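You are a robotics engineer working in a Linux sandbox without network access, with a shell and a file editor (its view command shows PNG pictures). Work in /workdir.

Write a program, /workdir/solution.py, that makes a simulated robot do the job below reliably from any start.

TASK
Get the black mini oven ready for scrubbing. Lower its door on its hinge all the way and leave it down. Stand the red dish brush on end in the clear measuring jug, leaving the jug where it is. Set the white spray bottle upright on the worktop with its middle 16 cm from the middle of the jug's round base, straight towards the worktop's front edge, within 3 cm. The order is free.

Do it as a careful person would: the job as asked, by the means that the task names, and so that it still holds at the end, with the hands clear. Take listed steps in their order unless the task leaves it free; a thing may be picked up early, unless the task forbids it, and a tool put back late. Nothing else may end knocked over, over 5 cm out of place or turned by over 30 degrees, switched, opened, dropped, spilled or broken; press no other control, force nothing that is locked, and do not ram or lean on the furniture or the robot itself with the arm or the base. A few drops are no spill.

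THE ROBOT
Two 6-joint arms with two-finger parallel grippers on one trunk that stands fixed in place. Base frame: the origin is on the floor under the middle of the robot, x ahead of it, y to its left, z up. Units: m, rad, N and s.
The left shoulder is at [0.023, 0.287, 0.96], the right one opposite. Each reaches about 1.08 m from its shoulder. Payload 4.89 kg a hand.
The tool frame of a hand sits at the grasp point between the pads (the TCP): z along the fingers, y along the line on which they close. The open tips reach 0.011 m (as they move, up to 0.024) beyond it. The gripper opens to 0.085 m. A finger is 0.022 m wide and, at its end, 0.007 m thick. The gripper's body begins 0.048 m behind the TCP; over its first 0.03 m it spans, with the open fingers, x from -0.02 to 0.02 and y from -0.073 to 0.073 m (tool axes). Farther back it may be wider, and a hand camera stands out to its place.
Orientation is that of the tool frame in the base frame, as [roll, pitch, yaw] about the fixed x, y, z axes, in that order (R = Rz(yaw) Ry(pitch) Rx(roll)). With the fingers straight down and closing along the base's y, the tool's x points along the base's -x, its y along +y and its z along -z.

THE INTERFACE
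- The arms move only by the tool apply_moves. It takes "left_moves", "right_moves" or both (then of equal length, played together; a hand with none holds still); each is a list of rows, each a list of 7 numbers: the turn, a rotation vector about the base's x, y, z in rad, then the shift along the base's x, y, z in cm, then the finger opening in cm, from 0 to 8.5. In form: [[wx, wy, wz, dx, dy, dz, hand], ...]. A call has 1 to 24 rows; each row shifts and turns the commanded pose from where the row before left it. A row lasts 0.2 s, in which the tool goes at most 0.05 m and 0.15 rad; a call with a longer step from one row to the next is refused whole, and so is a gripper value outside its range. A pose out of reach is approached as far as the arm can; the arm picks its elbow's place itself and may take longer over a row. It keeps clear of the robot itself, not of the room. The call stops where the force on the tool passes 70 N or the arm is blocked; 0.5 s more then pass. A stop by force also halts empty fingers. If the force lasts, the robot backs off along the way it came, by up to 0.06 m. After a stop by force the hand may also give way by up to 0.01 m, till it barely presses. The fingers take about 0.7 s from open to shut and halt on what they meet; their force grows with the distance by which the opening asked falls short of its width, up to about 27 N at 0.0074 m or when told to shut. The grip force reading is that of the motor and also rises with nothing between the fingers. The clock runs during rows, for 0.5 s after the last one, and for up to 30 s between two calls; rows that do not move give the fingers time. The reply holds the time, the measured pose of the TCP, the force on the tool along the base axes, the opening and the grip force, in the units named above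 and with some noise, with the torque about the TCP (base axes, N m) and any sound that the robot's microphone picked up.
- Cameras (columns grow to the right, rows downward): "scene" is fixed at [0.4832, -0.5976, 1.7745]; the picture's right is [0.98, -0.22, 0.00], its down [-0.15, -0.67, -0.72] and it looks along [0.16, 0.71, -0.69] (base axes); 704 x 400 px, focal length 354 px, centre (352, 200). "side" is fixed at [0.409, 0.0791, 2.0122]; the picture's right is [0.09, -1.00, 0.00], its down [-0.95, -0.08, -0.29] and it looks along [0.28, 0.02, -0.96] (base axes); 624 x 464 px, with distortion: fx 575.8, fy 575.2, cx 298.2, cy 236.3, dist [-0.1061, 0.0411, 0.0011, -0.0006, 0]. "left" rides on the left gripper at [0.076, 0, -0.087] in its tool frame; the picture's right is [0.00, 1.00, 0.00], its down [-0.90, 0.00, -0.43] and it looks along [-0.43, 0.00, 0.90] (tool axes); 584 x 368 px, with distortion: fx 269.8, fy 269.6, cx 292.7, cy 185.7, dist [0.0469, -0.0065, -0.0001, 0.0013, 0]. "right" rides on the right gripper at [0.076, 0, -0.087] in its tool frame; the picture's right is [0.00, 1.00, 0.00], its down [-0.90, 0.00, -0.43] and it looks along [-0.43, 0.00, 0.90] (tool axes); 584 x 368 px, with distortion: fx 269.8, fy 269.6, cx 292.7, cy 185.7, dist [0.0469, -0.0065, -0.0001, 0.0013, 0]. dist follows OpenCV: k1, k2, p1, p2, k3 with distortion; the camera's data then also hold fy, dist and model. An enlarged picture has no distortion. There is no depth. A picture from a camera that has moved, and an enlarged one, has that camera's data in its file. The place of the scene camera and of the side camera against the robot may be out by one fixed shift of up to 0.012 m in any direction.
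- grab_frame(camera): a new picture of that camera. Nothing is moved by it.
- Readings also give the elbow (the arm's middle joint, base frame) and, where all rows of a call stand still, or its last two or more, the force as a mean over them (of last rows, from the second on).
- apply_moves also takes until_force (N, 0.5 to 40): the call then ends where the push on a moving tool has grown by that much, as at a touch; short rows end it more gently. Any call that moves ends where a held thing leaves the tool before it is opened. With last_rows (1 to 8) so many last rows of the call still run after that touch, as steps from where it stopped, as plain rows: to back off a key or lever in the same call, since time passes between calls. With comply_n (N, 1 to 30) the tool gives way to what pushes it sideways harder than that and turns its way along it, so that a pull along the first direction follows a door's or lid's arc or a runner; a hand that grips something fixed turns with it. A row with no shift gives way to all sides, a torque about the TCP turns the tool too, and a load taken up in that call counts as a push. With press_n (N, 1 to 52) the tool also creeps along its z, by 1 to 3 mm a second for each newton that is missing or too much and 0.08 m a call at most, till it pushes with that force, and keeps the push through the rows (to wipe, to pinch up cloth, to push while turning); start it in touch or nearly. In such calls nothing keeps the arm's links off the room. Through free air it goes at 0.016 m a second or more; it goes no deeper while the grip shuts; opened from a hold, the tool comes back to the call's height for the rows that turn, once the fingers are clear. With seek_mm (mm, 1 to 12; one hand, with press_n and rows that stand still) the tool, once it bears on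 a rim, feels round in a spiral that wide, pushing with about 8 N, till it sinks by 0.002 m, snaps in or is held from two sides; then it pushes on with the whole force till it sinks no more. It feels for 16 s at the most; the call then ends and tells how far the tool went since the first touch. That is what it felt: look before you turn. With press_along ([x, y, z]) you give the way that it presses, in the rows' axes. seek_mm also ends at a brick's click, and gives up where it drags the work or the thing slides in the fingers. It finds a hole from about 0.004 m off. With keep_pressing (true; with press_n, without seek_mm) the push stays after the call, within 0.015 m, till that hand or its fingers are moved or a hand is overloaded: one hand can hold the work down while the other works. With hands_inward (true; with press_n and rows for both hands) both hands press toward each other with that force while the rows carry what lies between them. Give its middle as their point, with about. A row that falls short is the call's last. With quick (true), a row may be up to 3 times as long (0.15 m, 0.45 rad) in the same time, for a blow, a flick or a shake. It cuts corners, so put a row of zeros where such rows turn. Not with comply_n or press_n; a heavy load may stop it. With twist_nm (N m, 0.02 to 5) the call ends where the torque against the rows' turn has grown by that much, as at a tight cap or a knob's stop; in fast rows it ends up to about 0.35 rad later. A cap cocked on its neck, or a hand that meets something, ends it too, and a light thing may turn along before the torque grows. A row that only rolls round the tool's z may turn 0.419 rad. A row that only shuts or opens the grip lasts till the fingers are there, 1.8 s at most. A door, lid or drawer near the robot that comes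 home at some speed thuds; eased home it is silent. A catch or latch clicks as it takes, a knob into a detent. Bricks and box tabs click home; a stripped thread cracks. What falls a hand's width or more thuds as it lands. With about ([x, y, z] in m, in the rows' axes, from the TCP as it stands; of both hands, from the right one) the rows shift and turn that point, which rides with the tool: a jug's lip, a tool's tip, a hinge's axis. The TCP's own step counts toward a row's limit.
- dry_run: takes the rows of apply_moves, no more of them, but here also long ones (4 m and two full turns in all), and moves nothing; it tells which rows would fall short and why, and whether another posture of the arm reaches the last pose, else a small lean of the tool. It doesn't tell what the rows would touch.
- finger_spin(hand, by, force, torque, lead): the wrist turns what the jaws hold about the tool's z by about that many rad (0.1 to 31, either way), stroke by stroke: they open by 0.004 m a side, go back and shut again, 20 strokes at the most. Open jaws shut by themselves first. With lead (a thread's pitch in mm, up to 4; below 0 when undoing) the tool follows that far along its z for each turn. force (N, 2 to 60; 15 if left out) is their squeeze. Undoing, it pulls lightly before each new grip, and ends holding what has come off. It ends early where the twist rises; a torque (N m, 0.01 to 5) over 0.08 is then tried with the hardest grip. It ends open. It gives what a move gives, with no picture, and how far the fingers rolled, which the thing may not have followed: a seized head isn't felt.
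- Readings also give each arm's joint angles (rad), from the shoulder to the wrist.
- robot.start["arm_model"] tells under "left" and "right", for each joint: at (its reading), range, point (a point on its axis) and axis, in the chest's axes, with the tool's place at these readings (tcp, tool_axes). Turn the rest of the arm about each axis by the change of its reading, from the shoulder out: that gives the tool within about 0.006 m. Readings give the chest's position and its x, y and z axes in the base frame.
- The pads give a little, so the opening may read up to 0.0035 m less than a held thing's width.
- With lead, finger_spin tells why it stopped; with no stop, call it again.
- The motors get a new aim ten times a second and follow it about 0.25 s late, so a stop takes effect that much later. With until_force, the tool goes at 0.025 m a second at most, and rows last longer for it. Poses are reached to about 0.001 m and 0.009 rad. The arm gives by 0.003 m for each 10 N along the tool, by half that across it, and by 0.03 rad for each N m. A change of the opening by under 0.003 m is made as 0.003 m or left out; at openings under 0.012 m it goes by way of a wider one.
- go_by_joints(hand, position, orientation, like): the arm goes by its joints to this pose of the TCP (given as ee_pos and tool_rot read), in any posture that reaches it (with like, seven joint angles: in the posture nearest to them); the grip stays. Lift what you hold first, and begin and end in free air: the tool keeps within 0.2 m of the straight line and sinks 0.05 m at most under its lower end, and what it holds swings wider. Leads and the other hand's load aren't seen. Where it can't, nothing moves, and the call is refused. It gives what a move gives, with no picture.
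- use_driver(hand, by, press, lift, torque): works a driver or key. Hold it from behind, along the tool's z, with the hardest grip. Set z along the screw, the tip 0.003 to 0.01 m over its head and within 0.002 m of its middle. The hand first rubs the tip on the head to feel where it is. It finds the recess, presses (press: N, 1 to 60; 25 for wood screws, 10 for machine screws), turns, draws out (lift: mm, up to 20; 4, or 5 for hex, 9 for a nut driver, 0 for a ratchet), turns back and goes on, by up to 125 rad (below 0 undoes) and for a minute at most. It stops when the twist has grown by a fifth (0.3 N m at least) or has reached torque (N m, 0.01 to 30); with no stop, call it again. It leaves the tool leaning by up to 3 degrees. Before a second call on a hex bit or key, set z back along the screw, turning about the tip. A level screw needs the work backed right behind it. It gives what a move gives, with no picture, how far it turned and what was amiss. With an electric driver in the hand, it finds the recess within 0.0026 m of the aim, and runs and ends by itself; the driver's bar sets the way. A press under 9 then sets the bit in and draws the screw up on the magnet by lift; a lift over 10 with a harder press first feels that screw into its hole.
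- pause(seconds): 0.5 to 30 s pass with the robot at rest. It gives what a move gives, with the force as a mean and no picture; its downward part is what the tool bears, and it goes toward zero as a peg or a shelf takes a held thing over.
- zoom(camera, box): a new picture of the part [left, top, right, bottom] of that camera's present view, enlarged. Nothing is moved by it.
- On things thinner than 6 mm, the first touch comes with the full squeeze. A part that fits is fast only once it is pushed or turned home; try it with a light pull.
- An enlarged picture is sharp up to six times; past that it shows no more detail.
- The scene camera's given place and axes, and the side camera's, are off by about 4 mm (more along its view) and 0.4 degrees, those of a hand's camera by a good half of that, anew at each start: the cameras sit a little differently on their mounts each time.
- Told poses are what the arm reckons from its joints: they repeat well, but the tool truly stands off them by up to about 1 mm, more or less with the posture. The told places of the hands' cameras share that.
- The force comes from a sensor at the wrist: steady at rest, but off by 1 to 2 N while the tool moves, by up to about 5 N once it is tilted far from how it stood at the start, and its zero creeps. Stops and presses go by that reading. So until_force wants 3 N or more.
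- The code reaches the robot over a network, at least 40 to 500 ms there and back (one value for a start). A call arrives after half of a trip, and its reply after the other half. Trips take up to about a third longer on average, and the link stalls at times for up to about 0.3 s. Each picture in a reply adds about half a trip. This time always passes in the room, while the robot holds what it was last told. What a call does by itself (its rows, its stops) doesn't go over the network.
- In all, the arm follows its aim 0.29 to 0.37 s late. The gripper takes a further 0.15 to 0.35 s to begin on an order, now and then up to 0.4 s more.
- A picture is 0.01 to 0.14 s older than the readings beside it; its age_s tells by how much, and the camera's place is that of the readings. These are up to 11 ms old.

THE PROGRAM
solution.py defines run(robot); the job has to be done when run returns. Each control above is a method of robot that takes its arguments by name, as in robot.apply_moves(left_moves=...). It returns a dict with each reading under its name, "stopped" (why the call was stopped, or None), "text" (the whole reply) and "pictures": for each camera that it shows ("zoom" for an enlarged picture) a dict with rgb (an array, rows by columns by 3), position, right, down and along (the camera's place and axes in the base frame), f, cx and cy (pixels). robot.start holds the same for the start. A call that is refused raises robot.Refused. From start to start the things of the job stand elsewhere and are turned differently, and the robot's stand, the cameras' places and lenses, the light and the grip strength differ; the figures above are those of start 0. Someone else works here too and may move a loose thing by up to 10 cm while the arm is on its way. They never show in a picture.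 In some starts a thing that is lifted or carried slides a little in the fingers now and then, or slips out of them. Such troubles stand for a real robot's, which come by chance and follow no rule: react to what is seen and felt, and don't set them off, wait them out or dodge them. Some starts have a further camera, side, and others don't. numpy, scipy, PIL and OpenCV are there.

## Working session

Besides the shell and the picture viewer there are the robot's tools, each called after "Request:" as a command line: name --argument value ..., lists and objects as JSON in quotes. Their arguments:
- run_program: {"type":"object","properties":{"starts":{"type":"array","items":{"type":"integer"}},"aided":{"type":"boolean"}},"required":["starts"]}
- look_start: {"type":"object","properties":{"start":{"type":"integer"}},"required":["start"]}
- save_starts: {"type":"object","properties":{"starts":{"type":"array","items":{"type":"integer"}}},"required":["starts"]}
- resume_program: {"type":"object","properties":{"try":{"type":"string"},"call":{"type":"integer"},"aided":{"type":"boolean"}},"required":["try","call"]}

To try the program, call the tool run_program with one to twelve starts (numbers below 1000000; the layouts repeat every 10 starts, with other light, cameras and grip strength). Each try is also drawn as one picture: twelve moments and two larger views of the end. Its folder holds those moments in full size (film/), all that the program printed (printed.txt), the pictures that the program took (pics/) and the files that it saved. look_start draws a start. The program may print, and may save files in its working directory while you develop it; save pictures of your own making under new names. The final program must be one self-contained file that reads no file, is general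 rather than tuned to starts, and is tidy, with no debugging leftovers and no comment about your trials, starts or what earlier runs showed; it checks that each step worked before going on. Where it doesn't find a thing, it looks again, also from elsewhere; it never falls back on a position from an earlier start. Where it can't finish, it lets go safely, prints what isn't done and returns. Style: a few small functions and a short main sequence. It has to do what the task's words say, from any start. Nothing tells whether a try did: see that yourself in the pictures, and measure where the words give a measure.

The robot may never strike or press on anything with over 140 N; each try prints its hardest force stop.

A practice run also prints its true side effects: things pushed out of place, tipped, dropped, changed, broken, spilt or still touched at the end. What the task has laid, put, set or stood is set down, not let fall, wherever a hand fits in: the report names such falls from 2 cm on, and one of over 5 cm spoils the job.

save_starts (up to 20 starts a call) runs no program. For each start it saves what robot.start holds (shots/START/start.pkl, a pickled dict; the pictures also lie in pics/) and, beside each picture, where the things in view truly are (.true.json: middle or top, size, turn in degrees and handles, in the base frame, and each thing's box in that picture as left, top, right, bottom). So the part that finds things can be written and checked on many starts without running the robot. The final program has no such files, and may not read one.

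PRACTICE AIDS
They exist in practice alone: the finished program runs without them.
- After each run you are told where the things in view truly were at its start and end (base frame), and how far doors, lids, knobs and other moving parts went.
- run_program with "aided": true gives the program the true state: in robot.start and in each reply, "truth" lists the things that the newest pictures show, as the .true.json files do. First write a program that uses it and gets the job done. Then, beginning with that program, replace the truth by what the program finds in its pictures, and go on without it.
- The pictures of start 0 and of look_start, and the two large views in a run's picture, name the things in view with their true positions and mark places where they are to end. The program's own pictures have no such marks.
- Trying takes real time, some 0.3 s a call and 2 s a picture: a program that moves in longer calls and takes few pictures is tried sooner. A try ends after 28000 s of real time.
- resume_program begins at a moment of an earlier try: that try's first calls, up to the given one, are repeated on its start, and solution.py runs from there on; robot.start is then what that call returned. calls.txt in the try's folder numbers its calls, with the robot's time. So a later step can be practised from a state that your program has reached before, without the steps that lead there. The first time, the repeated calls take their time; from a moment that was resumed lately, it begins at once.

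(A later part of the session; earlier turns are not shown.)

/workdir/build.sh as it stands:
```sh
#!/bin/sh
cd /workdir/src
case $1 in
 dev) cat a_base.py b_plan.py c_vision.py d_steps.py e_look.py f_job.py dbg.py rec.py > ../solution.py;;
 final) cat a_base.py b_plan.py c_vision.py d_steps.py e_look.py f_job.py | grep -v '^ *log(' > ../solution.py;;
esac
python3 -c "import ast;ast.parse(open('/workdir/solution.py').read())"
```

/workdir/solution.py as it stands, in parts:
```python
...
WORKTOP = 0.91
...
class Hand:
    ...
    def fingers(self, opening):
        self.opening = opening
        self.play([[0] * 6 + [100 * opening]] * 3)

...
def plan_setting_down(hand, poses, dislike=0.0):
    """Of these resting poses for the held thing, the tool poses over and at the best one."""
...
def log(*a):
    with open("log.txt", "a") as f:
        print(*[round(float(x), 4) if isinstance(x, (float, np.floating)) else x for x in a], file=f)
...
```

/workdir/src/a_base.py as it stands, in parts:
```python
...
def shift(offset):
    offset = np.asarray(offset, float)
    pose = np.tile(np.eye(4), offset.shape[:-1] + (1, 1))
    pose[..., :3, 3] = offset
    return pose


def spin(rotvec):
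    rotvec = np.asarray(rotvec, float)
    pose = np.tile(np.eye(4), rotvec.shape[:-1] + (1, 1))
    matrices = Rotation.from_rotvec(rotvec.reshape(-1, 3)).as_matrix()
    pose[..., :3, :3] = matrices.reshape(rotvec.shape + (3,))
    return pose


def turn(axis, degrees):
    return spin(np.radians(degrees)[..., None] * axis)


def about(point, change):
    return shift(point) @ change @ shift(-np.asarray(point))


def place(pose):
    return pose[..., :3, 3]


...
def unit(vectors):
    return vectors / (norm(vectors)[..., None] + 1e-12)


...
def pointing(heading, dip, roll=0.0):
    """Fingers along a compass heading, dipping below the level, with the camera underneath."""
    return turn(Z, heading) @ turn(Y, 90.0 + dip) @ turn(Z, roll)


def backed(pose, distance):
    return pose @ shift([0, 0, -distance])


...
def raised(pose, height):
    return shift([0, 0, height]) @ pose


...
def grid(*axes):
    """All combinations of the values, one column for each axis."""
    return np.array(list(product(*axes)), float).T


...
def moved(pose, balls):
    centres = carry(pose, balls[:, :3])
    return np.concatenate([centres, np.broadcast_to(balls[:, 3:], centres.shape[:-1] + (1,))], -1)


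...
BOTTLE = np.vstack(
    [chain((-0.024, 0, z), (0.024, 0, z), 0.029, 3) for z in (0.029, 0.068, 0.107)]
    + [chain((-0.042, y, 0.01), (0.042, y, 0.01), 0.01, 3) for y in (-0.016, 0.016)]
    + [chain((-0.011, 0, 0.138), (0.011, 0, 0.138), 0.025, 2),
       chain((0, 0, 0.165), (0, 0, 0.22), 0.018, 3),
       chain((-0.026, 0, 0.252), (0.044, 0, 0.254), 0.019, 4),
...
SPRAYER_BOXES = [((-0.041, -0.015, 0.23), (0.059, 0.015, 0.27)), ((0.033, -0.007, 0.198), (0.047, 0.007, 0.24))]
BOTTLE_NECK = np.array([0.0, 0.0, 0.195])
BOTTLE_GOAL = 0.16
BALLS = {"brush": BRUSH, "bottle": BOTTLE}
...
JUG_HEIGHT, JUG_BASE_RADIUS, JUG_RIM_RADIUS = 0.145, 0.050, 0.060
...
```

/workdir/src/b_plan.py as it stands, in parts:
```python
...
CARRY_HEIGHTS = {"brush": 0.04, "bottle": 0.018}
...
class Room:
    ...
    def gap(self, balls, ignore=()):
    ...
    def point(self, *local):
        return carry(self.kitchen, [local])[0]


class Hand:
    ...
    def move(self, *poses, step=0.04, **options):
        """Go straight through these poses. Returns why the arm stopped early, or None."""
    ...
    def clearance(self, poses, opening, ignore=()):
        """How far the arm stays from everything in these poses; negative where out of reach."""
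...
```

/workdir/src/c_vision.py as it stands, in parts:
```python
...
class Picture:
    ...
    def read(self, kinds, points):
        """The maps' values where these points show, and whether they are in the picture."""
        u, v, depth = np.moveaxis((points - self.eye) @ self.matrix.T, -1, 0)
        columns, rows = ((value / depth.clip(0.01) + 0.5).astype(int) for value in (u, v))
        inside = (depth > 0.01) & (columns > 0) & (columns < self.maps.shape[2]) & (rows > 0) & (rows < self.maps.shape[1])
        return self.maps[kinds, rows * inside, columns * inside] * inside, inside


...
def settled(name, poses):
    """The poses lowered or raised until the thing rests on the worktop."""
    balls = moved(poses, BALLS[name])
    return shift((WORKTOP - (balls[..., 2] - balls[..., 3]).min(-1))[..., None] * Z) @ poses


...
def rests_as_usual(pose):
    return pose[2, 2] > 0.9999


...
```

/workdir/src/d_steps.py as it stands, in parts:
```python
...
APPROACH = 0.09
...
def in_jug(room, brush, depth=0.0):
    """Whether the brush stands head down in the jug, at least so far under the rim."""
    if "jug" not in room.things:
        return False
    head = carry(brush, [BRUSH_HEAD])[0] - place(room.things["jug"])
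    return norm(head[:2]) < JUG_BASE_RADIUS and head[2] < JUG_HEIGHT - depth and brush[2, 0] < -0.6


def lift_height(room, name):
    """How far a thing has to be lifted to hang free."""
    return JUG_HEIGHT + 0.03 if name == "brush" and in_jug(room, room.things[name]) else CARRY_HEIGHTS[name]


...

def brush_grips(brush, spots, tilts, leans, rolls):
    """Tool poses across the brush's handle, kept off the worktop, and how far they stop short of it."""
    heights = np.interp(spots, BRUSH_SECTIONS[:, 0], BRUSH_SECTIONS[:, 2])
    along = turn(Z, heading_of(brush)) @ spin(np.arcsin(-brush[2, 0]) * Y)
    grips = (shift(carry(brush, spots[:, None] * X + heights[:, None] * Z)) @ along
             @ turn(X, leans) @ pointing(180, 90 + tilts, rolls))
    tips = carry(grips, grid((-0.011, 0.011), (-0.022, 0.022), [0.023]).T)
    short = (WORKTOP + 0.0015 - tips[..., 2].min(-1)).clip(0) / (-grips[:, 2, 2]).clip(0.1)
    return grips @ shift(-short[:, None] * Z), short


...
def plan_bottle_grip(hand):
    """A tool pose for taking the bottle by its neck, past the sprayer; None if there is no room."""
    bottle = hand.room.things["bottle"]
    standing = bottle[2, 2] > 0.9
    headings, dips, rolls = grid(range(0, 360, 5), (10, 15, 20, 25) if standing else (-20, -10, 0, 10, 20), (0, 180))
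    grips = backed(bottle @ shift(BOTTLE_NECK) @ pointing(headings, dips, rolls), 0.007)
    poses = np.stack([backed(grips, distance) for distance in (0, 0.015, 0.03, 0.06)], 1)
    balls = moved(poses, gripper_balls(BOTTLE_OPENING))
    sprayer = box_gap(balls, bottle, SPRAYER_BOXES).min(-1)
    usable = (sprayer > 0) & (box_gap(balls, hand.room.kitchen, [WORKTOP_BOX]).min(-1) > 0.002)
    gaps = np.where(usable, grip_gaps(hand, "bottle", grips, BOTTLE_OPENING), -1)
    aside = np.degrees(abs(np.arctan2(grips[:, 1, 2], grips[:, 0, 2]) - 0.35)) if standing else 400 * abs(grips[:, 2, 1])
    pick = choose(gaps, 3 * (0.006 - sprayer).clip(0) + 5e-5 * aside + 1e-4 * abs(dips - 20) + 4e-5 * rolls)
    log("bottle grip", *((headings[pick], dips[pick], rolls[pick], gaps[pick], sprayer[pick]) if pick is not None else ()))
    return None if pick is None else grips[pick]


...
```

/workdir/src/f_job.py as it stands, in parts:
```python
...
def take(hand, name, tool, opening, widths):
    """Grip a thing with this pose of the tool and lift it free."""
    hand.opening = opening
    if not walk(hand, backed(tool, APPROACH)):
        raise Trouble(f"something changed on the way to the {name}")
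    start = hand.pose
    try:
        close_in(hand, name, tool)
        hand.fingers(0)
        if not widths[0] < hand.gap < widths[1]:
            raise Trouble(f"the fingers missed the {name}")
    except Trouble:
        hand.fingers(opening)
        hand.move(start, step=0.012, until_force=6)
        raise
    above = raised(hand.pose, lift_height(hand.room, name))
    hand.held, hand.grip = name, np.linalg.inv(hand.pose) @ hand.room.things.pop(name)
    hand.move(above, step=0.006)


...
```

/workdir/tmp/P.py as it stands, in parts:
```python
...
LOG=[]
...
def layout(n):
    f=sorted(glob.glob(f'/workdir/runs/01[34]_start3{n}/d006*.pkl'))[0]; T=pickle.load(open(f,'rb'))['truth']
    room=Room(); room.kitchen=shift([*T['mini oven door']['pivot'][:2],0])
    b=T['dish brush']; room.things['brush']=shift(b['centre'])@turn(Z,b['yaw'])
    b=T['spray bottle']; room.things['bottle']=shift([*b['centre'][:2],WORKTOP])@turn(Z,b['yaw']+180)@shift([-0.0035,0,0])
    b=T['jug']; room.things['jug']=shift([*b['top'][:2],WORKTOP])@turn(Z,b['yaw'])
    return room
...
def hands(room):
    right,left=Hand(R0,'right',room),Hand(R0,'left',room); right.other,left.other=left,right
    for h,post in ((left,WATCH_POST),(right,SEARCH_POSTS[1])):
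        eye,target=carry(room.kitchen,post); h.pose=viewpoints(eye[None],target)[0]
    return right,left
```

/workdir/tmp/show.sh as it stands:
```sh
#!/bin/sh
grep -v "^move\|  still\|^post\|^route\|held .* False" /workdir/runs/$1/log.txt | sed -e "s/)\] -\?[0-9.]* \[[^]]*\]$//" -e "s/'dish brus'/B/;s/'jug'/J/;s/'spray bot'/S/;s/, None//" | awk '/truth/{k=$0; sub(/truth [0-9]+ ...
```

```bash
cd /workdir && python3 - <<'EOF'
def sub(f, a, b, n=1):
    s=open(f).read(); assert s.count(a)>=1, (f,a); open(f,'w').write(s.replace(a,b) if n==0 else s.replace(a,b,n))
D='src/d_steps.py'
s=open(D).read()
a=s.index('def lift_height'); b=s.index('def brush_grips')
s=s[:a]+'''def lifts(room, name):
    """The changes of pose that take a thing up until it hangs free; a fallen bottle is first tipped onto its base."""
    pose = room.things[name]
    height = JUG_HEIGHT + 0.03 if in_jug(room, pose) else CARRY_HEIGHTS[name]
    if name == "brush" or rests_as_usual(pose):
        return shift(np.outer([0.5, 1], height * Z))
    turns = np.outer(np.linspace(0.15, 1, 6), unit(np.cross(pose[:3, 2], Z)) * np.arccos(pose[2, 2]))
    arc = settled(name, about(place(pose), spin(turns)) @ pose)
    return np.vstack([arc, raised(arc[-1:], height)]) @ np.linalg.inv(pose)


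def grip_gaps(hand, name, grips, opening):
    """The room for closing in on a thing with these tool poses, and for lifting it."""
    poses = [backed(grips, distance) for distance in (0, 0.03, 0.06, APPROACH)]
    poses += [lift @ grips for lift in lifts(hand.room, name)]
    return hand.clearance(np.stack(poses, 1), opening, (name, "worktop")).min(-1)


'''+s[b:]
open(D,'w').write(s)
sub('src/f_job.py','''    above = raised(hand.pose, lift_height(hand.room, name))
''','''    way = lifts(hand.room, name) @ hand.pose
''')
sub('src/f_job.py','hand.move(above, step=0.006)','hand.move(*way, step=0.006)')
EOF
cat tmp/P.py; cat > tmp/i7.py <<'EOF'
exec(open('/workdir/tmp/P.py').read())
for n in (0,3,7):
  for roll in (88,-88):
    out=[]
    for h in range(0,360,30):
        room=layout(n); right,left=hands(room); LOG.clear()
        jug=place(room.things['jug']); room.things.pop('brush')
        pose=shift(room.point(-0.1,-0.33,0))@turn(Z,h)@turn(X,roll)@shift([0,0,-0.13])
        room.things['bottle']=settled('bottle',pose); u=room.things['bottle'][:2,2]
        if room.gap(moved(room.things['bottle'],BOTTLE),('bottle','worktop'))<0: out.append('-'); continue
        g=plan_bottle_grip(right); out.append('%d:%s'%(np.degrees(np.arctan2(u[1],u[0])),LOG[-1][12:] or 'NONE'))
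    print(n,roll,' | '.join(out))
EOF
python3 tmp/i7.py
```

```text
import sys; sys.path.insert(0,'/workdir/tmp')
import numpy as np, pickle, glob, time
exec(''.join(open('/workdir/src/'+f).read() for f in ('a_base.py','b_plan.py','c_vision.py','d_steps.py','e_look.py','f_job.py')))
np.set_printoptions(precision=3, suppress=True, linewidth=200)
LOG=[]
def log(*a): LOG.append(' '.join(str(round(float(x),3) if isinstance(x,(float,np.floating)) else np.round(x,3) if isinstance(x,np.ndarray) else x) for x in a))
class R0:
    start=pickle.load(open('/workdir/shots/0/start.pkl','rb'))
def layout(n):
    f=sorted(glob.glob(f'/workdir/runs/01[34]_start3{n}/d006*.pkl'))[0]; T=pickle.load(open(f,'rb'))['truth']
    room=Room(); room.kitchen=shift([*T['mini oven door']['pivot'][:2],0])
    b=T['dish brush']; room.things['brush']=shift(b['centre'])@turn(Z,b['yaw'])
    b=T['spray bottle']; room.things['bottle']=shift([*b['centre'][:2],WORKTOP])@turn(Z,b['yaw']+180)@shift([-0.0035,0,0])
    b=T['jug']; room.things['jug']=shift([*b['top'][:2],WORKTOP])@turn(Z,b['yaw'])
    return room
def random_layout(seed):
    rng=np.random.default_rng(seed)
    K=np.array([rng.uniform(.62,.83),rng.uniform(.21,.38),0]); room=Room(); room.kitchen=shift(K)
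    while True:
        j=K+[rng.uniform(.05,.2),rng.uniform(-.56,-.42),.91]; b=K+[rng.uniform(.1,.22),rng.uniform(-.4,-.28),.91]; c=K+[rng.uniform(-.16,.05),rng.uniform(-.52,-.12),.93]; yaw=rng.uniform(-180,180)
        room.things={'jug':shift(j)@turn(Z,-90+rng.uniform(-10,10))}
        bp=shift(b)@turn(Z,90)
        if room.gap(moved(bp,BOTTLE),('worktop',))<0.012: continue
        room.things['bottle']=bp
        cp=shift(c)@turn(Z,yaw)
        if room.gap(moved(cp,BRUSH),('worktop',))<0.008 or room.local(moved(cp,BRUSH)[:,:3])[:,0].min()<FRONT_EDGE: continue
        room.things['brush']=cp; return room
def hands(room):
    right,left=Hand(R0,'right',room),Hand(R0,'left',room); right.other,left.other=left,right
    for h,post in ((left,WATCH_POST),(right,SEARCH_POSTS[1])):
        eye,target=carry(room.kitchen,post); h.pose=viewpoints(eye[None],target)[0]
    return right,left
0 88 -90:315.0 20.0 0.0 0.016 0.003 | - | - | - | - | 60:NONE | 90:NONE | - | - | - | -149:NONE | -120:NONE
0 -88 90:45.0 0.0 0.0 0.038 0.004 | - | - | - | -150:NONE | -120:NONE | -90:NONE | - | - | - | 30:50.0 -10.0 0.0 0.011 0.003 | 59:50.0 -10.0 0.0 0.028 0.003
3 88 -90:310.0 20.0 0.0 0.015 0.001 | -60:315.0 20.0 0.0 0.033 0.003 | -30:315.0 -10.0 0.0 0.043 0.005 | 0:315.0 -10.0 0.0 0.043 0.005 | - | 60:NONE | 90:NONE | 120:NONE | 149:NONE | 180:NONE | -149:NONE | -120:NONE
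3 -88 90:45.0 0.0 0.0 0.038 0.004 | 120:45.0 20.0 0.0 0.049 0.003 | 149:NONE | 180:NONE | -150:NONE | -120:NONE | -90:NONE | -59:NONE | -30:NONE | 0:NONE | 30:50.0 -20.0 0.0 0.027 0.002 | 59:45.0 -20.0 0.0 0.039 0.004
7 88 -90:315.0 20.0 0.0 0.016 0.003 | -60:315.0 20.0 0.0 0.024 0.003 | -30:315.0 -10.0 0.0 0.043 0.005 | 0:315.0 -10.0 0.0 0.043 0.005 | - | 60:NONE | 90:NONE | 120:NONE | 149:NONE | 180:NONE | -149:NONE | -120:NONE
7 -88 90:45.0 0.0 0.0 0.038 0.004 | 120:45.0 20.0 0.0 0.049 0.003 | 149:45.0 10.0 0.0 0.032 0.004 | 180:NONE | -150:NONE | -120:NONE | -90:NONE | -59:NONE | -30:NONE | 0:NONE | 30:50.0 -10.0 0.0 0.008 0.003 | 59:50.0 -10.0 0.0 0.028 0.003
```

```bash
cd /workdir && cat > src/stage1.py <<'EOF'

_place, _release, STAGED = plan_bottle_place, release, []
def plan_bottle_place(hand):
    if STAGED: return _place(hand)
    return plan_setting_down(hand, (shift(hand.room.point(-0.15, -0.33, WORKTOP)) @ turn(Z, 90))[None])
def release(hand):
    if hand.held != "bottle" or STAGED: return _release(hand)
    STAGED.append(1)
    b = hand.pose @ hand.grip
    arc = settled("bottle", b @ turn(X, np.arange(5, 31, 5.0)))
    hand.move(*(arc @ np.linalg.inv(hand.grip)), step=0.006)
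    hand.held = None
    hand.fingers(0.085)
    hand.fingers(0.085)
    hand.move(backed(hand.pose, 0.08), step=0.01)
    log("STAGED")
EOF
./build.sh dev && cat src/stage1.py >> solution.py
```

```text
(no output)
```

Request:
run_program --starts '[73,77]' --aided true

```text
start 73: the program ran to its end; ended at 305 s after 181 calls; force stops 0; side effects: spray cleaner tipped; picture: runs/021_start73/film.png
truly, at the start (base frame, m): mini oven door middle [0.827, 0.309, 1.053], turned to -0.0 degrees (shut 0.0, open 88.0); dish brush middle [0.851, -0.103, 0.93], turned 140.0 degrees; jug top [0.93, -0.328, 0.914], turned -90.0 degrees; spray bottle middle [1.024, -0.14, 1.045], turned -90.0 degrees
truly, at the end (base frame, m): mini oven door middle [0.707, 0.309, 0.948], turned to 82.7 degrees (shut 0.0, open 88.0); dish brush middle [0.911, -0.365, 1.03], turned 49.0 degrees; jug top [0.93, -0.328, 0.914], turned -90.0 degrees; spray bottle middle [0.806, -0.058, 0.938], turned -114.0 degrees; right red kitchen unit worktop top [0.908, 0.273, 0.91], turned -90.0 degrees; mini oven temperature dial middle [0.813, 0.089, 1.102], turned to 0.0 degrees (shut 0.0, open 270.0); mini oven timer dial middle [0.813, 0.089, 1.004], turned to 0.0 degrees (shut 0.0, open 270.0)
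truly, parts that move: mini oven door turns from 0 (shut) to 88 (open) degrees: -0 at the start, -0 to 82.7 on the way, 82.7 at the end; mini oven temperature dial turns from 0 (shut) to 270 (open) degrees: 0 at the start, 0 to 0 on the way, 0 at the end; mini oven timer dial turns from 0 (shut) to 270 (open) degrees: 0 at the start, 0 to 0 on the way, 0 at the end; spray bottle trigger turns from 0 (shut) to 20 (open) degrees: -0 at the start, -0 to -0 on the way, -0 at the end; top right red kitchen unit drawer slides from 0 (shut) to 475 (open) mm: 0 at the start, 0 to 0 on the way, 0 at the end; second right red kitchen unit drawer slides from 0 (shut) to 475 (open) mm: 0 at the start, 0 to 0 on the way, 0 at the end
place_bottle: there is no room to take the bottle
place_bottle: there is no room to take the bottle
place_bottle: there is no room to take the bottle
place_bottle: there is no room to take the bottle
place_bottle: there is no room to take the bottle
place_bottle: there is no room to take the bottle
place_bottle: there is no room to take the bottle
place_bottle: there is no room to take the bottle
place_bottle: there is no room to take the bottle
not done: the bottle does not stand in its place

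start 77: the program ran to its end; ended at 380 s after 187 calls; force stops 0; side effects: spray cleaner tipped; picture: runs/021_start77/film.png
truly, at the start (base frame, m): mini oven door middle [0.777, 0.359, 1.053], turned to -0.0 degrees (shut 0.0, open 88.0); dish brush middle [0.722, -0.176, 0.93], turned -117.0 degrees; jug top [0.934, -0.178, 0.914], turned -90.0 degrees; spray bottle middle [0.97, 0.018, 1.045], turned -90.0 degrees
truly, at the end (base frame, m): mini oven door middle [0.657, 0.359, 0.948], turned to 82.7 degrees (shut 0.0, open 88.0); dish brush middle [0.914, -0.21, 1.026], turned 34.0 degrees; jug top [0.934, -0.178, 0.914], turned -90.0 degrees; spray bottle middle [0.769, 0.009, 0.937], turned -101.0 degrees; right red kitchen unit worktop top [0.858, 0.322, 0.91], turned -90.0 degrees; mini oven temperature dial middle [0.763, 0.138, 1.102], turned to 0.0 degrees (shut 0.0, open 270.0); mini oven timer dial middle [0.763, 0.138, 1.004], turned to 0.0 degrees (shut 0.0, open 270.0)
truly, parts that move: mini oven door turns from 0 (shut) to 88 (open) degrees: -0 at the start, -0 to 82.7 on the way, 82.7 at the end; mini oven temperature dial turns from 0 (shut) to 270 (open) degrees: 0 at the start, 0 to 0 on the way, 0 at the end; mini oven timer dial turns from 0 (shut) to 270 (open) degrees: 0 at the start, 0 to 0 on the way, 0 at the end; spray bottle trigger turns from 0 (shut) to 20 (open) degrees: -0 at the start, -0 to -0 on the way, -0 at the end; top right red kitchen unit drawer slides from 0 (shut) to 475 (open) mm: 0 at the start, 0 to 0 on the way, 0 at the end; second right red kitchen unit drawer slides from 0 (shut) to 475 (open) mm: 0 at the start, 0 to 0 on the way, 0 at the end; right red kitchen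 unit cupboard door turns from 0 (shut) to 94 (open) degrees: 0 at the start, 0 to 0 on the way, 0 at the end
place_bottle: there is no room to take the bottle
place_bottle: there is no room to take the bottle
place_bottle: there is no room to take the bottle
place_bottle: there is no room to take the bottle
place_bottle: there is no room to take the bottle
place_bottle: there is no room to take the bottle
place_bottle: there is no room to take the bottle
place_bottle: there is no room to take the bottle
place_bottle: there is no room to take the bottle
not done: the bottle does not stand in its place
```

```bash
cd /workdir; for s in 73 77; do tmp/show.sh 021_start$s | sed -n '/STAGED/,$p' | head -8; grep -n "STAGED" runs/021_start$s/log.txt; done; grep -c "" runs/021_start73/calls.txt; awk '{print $1,$2,$4}' runs/021_start73/calls.txt | sed -n '108,135p' | tr '\n' ';'
```

```text
STAGED
  truth 62 [(B, [0.911, -0.365, 1.03], 49.0, 107), (J, [0.93, -0.328, 0.914], -90.0), (S, [0.806, -0.058, 0.938], -114.0, 91
  search bottle [ 0.679 -0.008  0.939] yaw 66.3704 up -0.0013 share 0.8431 found 0.0432 [ 0.067 -0.049  1.     0.706  0.29   0.227]
  search brush [ 0.904 -0.364  1.027] yaw 48.1699 up -0.3163 share 0.419 found 0.0044 [-0.996 -0.992  0.999 -0.239 -0.236 -0.388  1.   ]
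  search jug [ 0.925 -0.328  0.91 ] -90.0 0.7423 0.9726
DUE ['place_bottle', 'lower_door']
bottle grip
TROUBLE there is no room to take the bottle
142:STAGED
STAGED
  truth 66 [(B, [0.914, -0.21, 1.026], 34.0, 109), (J, [0.934, -0.178, 0.914], -90.0), (S, [0.769, 0.009, 0.937], -101.0, 91
  search bottle [0.636 0.027 0.941] yaw 78.9918 up -0.0194 share 0.8302 found 0.0418 [ 0.112 -0.04   1.     0.758  0.162  0.244]
  search brush [ 0.914 -0.215  1.023] yaw 36.4856 up -0.2972 share 0.6166 found 0.0082 [-0.554 -0.291  0.997  0.98   0.667  0.782  1.   ]
  search jug [ 0.935 -0.183  0.91 ] -93.0 0.8761 0.9488
DUE ['place_bottle', 'lower_door']
bottle grip
TROUBLE there is no room to take the bottle
149:STAGED
181
108 145.5 grab_frame;109 145.7 grab_frame;110 147.8 apply_moves;111 148.0 grab_frame;112 156.3 apply_moves;113 156.4 grab_frame;114 156.5 grab_frame;115 159.6 apply_moves;116 159.7 grab_frame;117 167.2 apply_moves;118 167.3 grab_frame;119 167.4 grab_frame;120 169.6 apply_moves;121 169.7 grab_frame;122 177.5 apply_moves;123 177.5 grab_frame;124 177.7 grab_frame;125 179.9 apply_moves;126 179.9 grab_frame;127 187.5 apply_moves;128 187.6 grab_frame;129 187.8 grab_frame;130 190.1 apply_moves;131 190.1 grab_frame;132 198.5 apply_moves;133 198.6 grab_frame;134 198.8 grab_frame;135 201.7 apply_moves;
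```

View /workdir/runs/021_start73/film.png

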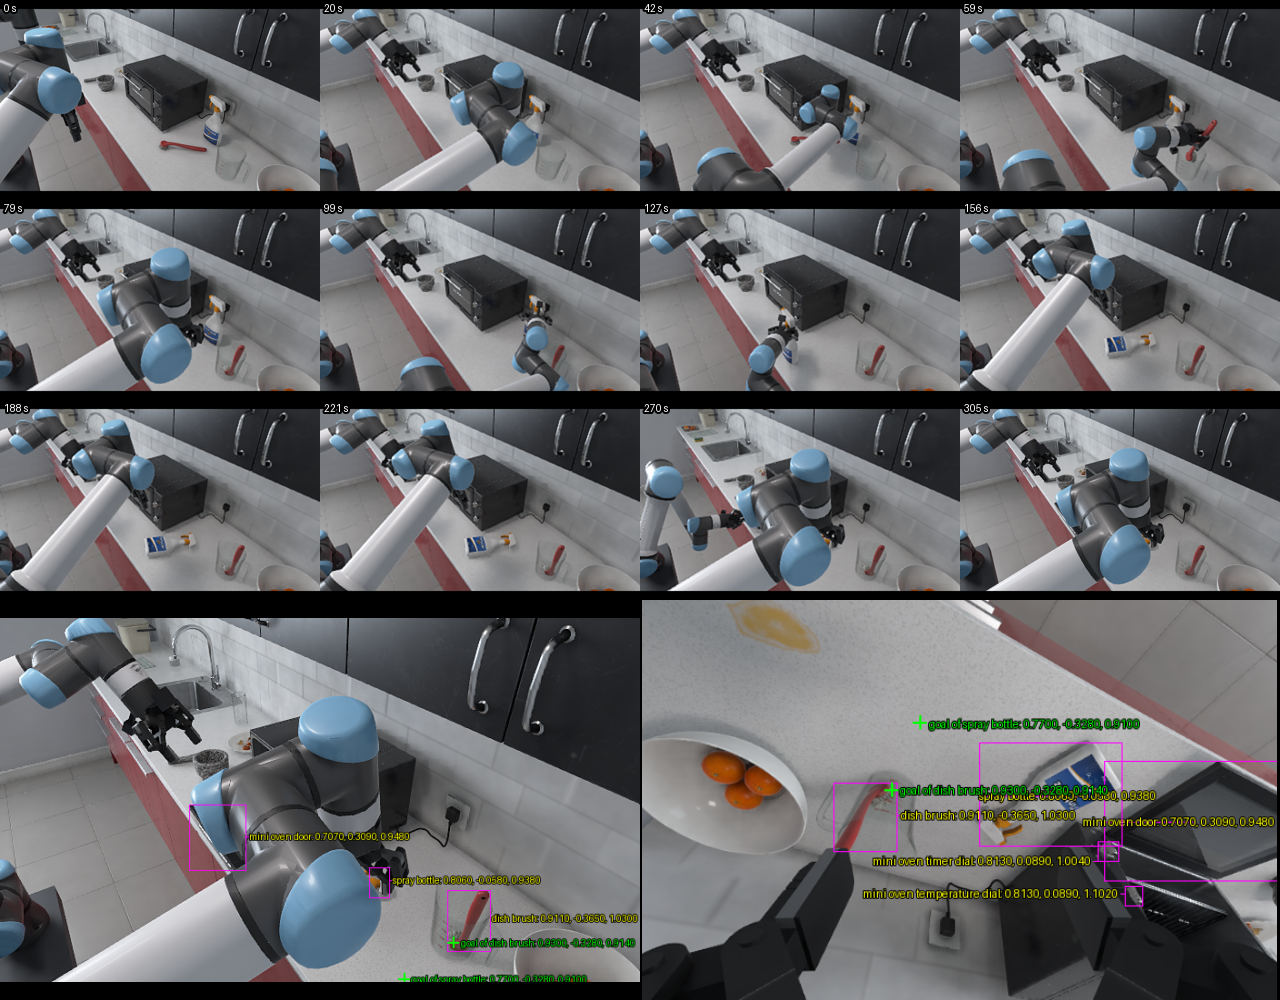

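```bash
cd /workdir && python3 - <<'EOF'
def sub(f, a, b, n=1):
    s=open(f).read(); assert s.count(a)>=1, (f,a); open(f,'w').write(s.replace(a,b) if n==0 else s.replace(a,b,n))
D='src/d_steps.py'
sub(D,'''    standing = bottle[2, 2] > 0.9
    headings, dips, rolls = grid(range(0, 360, 5), (10, 15, 20, 25) if standing else (-20, -10, 0, 10, 20), (0, 180))
    grips = backed(bottle @ shift(BOTTLE_NECK) @ pointing(headings, dips, rolls), 0.007)
''','''    standing = rests_as_usual(bottle)
    headings, dips, rolls = grid(range(0, 360, 5), (10, 15, 20, 25), (0, 180))
    grips = backed(bottle @ shift((0.195 if standing else 0.182) * Z) @ pointing(headings, dips, rolls), 0.007)
''')
sub('src/a_base.py','BOTTLE_NECK = np.array([0.0, 0.0, 0.195])\n','')
EOF
grep -n BOTTLE_NECK src/[a-f]_*.py; python3 tmp/i7.py
```

```text
0 88 -90:315.0 20.0 0.0 0.016 0.011 | - | - | - | - | 60:260.0 10.0 0.0 0.011 0.004 | 90:270.0 10.0 0.0 0.032 0.004 | - | - | - | -149:NONE | -120:NONE
0 -88 90:90.0 10.0 0.0 0.032 0.004 | - | - | - | -150:NONE | -120:NONE | -90:NONE | - | - | - | 30:NONE | 59:60.0 10.0 0.0 0.034 0.007
3 88 -90:310.0 20.0 0.0 0.016 0.01 | -60:315.0 20.0 0.0 0.033 0.011 | -30:285.0 15.0 0.0 0.034 0.006 | 0:285.0 15.0 0.0 0.052 0.006 | - | 60:260.0 10.0 0.0 0.011 0.004 | 90:270.0 10.0 0.0 0.032 0.004 | 120:255.0 10.0 0.0 0.031 0.003 | 149:NONE | 180:NONE | -149:NONE | -120:NONE
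3 -88 90:90.0 10.0 0.0 0.032 0.004 | 120:75.0 10.0 0.0 0.031 0.007 | 149:NONE | 180:NONE | -150:NONE | -120:NONE | -90:NONE | -59:95.0 20.0 0.0 0.005 0.003 | -30:100.0 15.0 0.0 0.025 0.003 | 0:95.0 10.0 0.0 0.053 0.004 | 30:NONE | 59:60.0 10.0 0.0 0.032 0.007
7 88 -90:315.0 20.0 0.0 0.016 0.011 | -60:315.0 15.0 0.0 0.024 0.01 | -30:290.0 20.0 0.0 0.032 0.007 | 0:285.0 15.0 0.0 0.052 0.006 | - | 60:260.0 10.0 0.0 0.011 0.004 | 90:275.0 10.0 0.0 0.023 0.005 | 120:265.0 10.0 0.0 0.055 0.004 | 149:NONE | 180:NONE | -149:NONE | -120:NONE
7 -88 90:75.0 20.0 0.0 0.039 0.006 | 120:75.0 15.0 0.0 0.066 0.006 | 149:45.0 20.0 0.0 0.031 0.011 | 180:NONE | -150:NONE | -120:NONE | -90:NONE | -59:105.0 15.0 0.0 0.006 0.001 | -30:95.0 10.0 0.0 0.012 0.004 | 0:90.0 10.0 0.0 0.042 0.004 | 30:95.0 10.0 0.0 0.038 0.004 | 59:60.0 10.0 0.0 0.035 0.007
```

```bash
cd /workdir; for s in 73 77; do m=$(sed '/STAGED/q' runs/021_start$s/log.txt | grep -c "^move"); p=$(sed -n '/STAGED/,$p' runs/021_start$s/log.txt | grep -m1 truth | awk '{print $2-1}'); echo $s $((m+p)); done; ./build.sh dev
```

```text
73 106
77 112
```

Request:
resume_program --try "021_start73" --call 106 --aided true

```text
start 73: the program ran to its end; ended at 292 s after 82 calls; force stops 0; side effects: none; picture: runs/022_start73/film.png
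truly, at the start (base frame, m): mini oven door middle [0.827, 0.309, 1.053], turned to -0.0 degrees (shut 0.0, open 88.0); dish brush middle [0.851, -0.103, 0.93], turned 140.0 degrees; jug top [0.93, -0.328, 0.914], turned -90.0 degrees; spray bottle middle [1.024, -0.14, 1.045], turned -90.0 degrees
truly, at the end (base frame, m): mini oven door middle [0.707, 0.309, 0.948], turned to 82.7 degrees (shut 0.0, open 88.0); dish brush middle [0.911, -0.365, 1.03], turned 49.0 degrees; jug top [0.93, -0.328, 0.914], turned -90.0 degrees; spray bottle middle [0.772, -0.326, 1.045], turned -110.0 degrees; right red kitchen unit worktop top [0.908, 0.273, 0.91], turned -90.0 degrees; spray bottle trigger middle [0.784, -0.291, 1.135], turned to -0.0 degrees (shut 0.0, open 20.0); mini oven temperature dial middle [0.813, 0.089, 1.102], turned to 0.0 degrees (shut 0.0, open 270.0); mini oven timer dial middle [0.813, 0.089, 1.004], turned to 0.0 degrees (shut 0.0, open 270.0)
truly, parts that move: mini oven door turns from 0 (shut) to 88 (open) degrees: -0 at the start, -0 to 82.7 on the way, 82.7 at the end; mini oven temperature dial turns from 0 (shut) to 270 (open) degrees: 0 at the start, 0 to 0 on the way, 0 at the end; mini oven timer dial turns from 0 (shut) to 270 (open) degrees: 0 at the start, 0 to 0 on the way, 0 at the end; spray bottle trigger turns from 0 (shut) to 20 (open) degrees: -0 at the start, -0 to -0 on the way, -0 at the end; top right red kitchen unit drawer slides from 0 (shut) to 475 (open) mm: 0 at the start, 0 to 0 on the way, 0 at the end; second right red kitchen unit drawer slides from 0 (shut) to 475 (open) mm: 0 at the start, 0 to 0 on the way, 0 at the end
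```

```bash
cd /workdir; tmp/show.sh 022_start73 | sed -n '/^bottle grip/,/^door/p' | sed 's/(B.*(S/(S/' | head -40
```

```text
bottle grip 285.0 10.0 0.0 0.0448 0.0069
  near bottle 0.7937 0.0295 [ 0.678 -0.008  0.94 ] 66.5867 change 0.0016
  near bottle 0.77 0.0316 [ 0.681 -0.011  0.944] 67.134 change 0.0076
  truth 20 [(S, [0.68, -0.007, 1.055], -110.0, 5
  held bottle True share 0.5517 0.843 at [ 0.664 -0.006  0.919] 5.5341
  jug still [0.333] []
set down [ 0.767 -0.329  0.91 ] 71.6155 0.04
  truth 23 [(S, [0.735, -0.1, 1.073], -109.0, 4
  truth 25 [(S, [0.763, -0.196, 1.064], -108.0, 0
  truth 27 [(S, [0.771, -0.325, 1.064], -110.0, 1
  jug still [1.] [0.869]
set down [ 0.767 -0.329  0.91 ] 71.8927 0.04
floor [ 0.     0.    -0.001]
  truth 29 [(S, [0.772, -0.326, 1.045], -110.0, 0
  search bottle [ 0.77 -0.33  0.91] yaw 70.6886 up 1.0 share 0.7954 found 0.0233 [ 1.     0.267  0.109  0.159  0.013 -0.035  0.989]
  search brush [ 0.902 -0.364  1.027] yaw 52.9402 up -0.3123 share 0.3346 found 0.0032 [-1.864 -1.709  0.981 -0.367 -0.4   -0.548  1.   ]
  search jug [ 0.925 -0.327  0.91 ] -93.0 0.4648 0.9822
DUE ['lower_door']
  search door 0.0 0.7261 0.3116
door plan left [ 0.  0. 90.] 0.0134
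```

Request:
resume_program --try "021_start77" --call 112 --aided true

```text
start 77: the program ran to its end; ended at 359 s after 82 calls; force stops 0; side effects: none; picture: runs/023_start77/film.png
truly, at the start (base frame, m): mini oven door middle [0.777, 0.359, 1.053], turned to -0.0 degrees (shut 0.0, open 88.0); dish brush middle [0.722, -0.176, 0.93], turned -117.0 degrees; jug top [0.934, -0.178, 0.914], turned -90.0 degrees; spray bottle middle [0.97, 0.018, 1.045], turned -90.0 degrees
truly, at the end (base frame, m): mini oven door middle [0.657, 0.359, 0.948], turned to 82.7 degrees (shut 0.0, open 88.0); dish brush middle [0.914, -0.21, 1.026], turned 34.0 degrees; jug top [0.934, -0.178, 0.914], turned -90.0 degrees; spray bottle middle [0.78, -0.18, 1.045], turned -113.0 degrees; right red kitchen unit worktop top [0.858, 0.322, 0.91], turned -90.0 degrees; spray bottle trigger middle [0.795, -0.147, 1.135], turned to -0.0 degrees (shut 0.0, open 20.0); mini oven temperature dial middle [0.763, 0.138, 1.102], turned to 0.0 degrees (shut 0.0, open 270.0); mini oven timer dial middle [0.763, 0.138, 1.004], turned to 0.0 degrees (shut 0.0, open 270.0)
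truly, parts that move: mini oven door turns from 0 (shut) to 88 (open) degrees: -0 at the start, -0 to 82.7 on the way, 82.7 at the end; mini oven temperature dial turns from 0 (shut) to 270 (open) degrees: 0 at the start, 0 to 0 on the way, 0 at the end; mini oven timer dial turns from 0 (shut) to 270 (open) degrees: 0 at the start, 0 to 0 on the way, 0 at the end; spray bottle trigger turns from 0 (shut) to 20 (open) degrees: -0 at the start, -0 to -0 on the way, -0 at the end; top right red kitchen unit drawer slides from 0 (shut) to 475 (open) mm: 0 at the start, 0 to 0 on the way, 0 at the end; second right red kitchen unit drawer slides from 0 (shut) to 475 (open) mm: 0 at the start, 0 to 0 on the way, 0 at the end; right red kitchen unit cupboard door turns from 0 (shut) to 94 (open) degrees: 0 at the start, 0 to 0 on the way, 0 at the end
```

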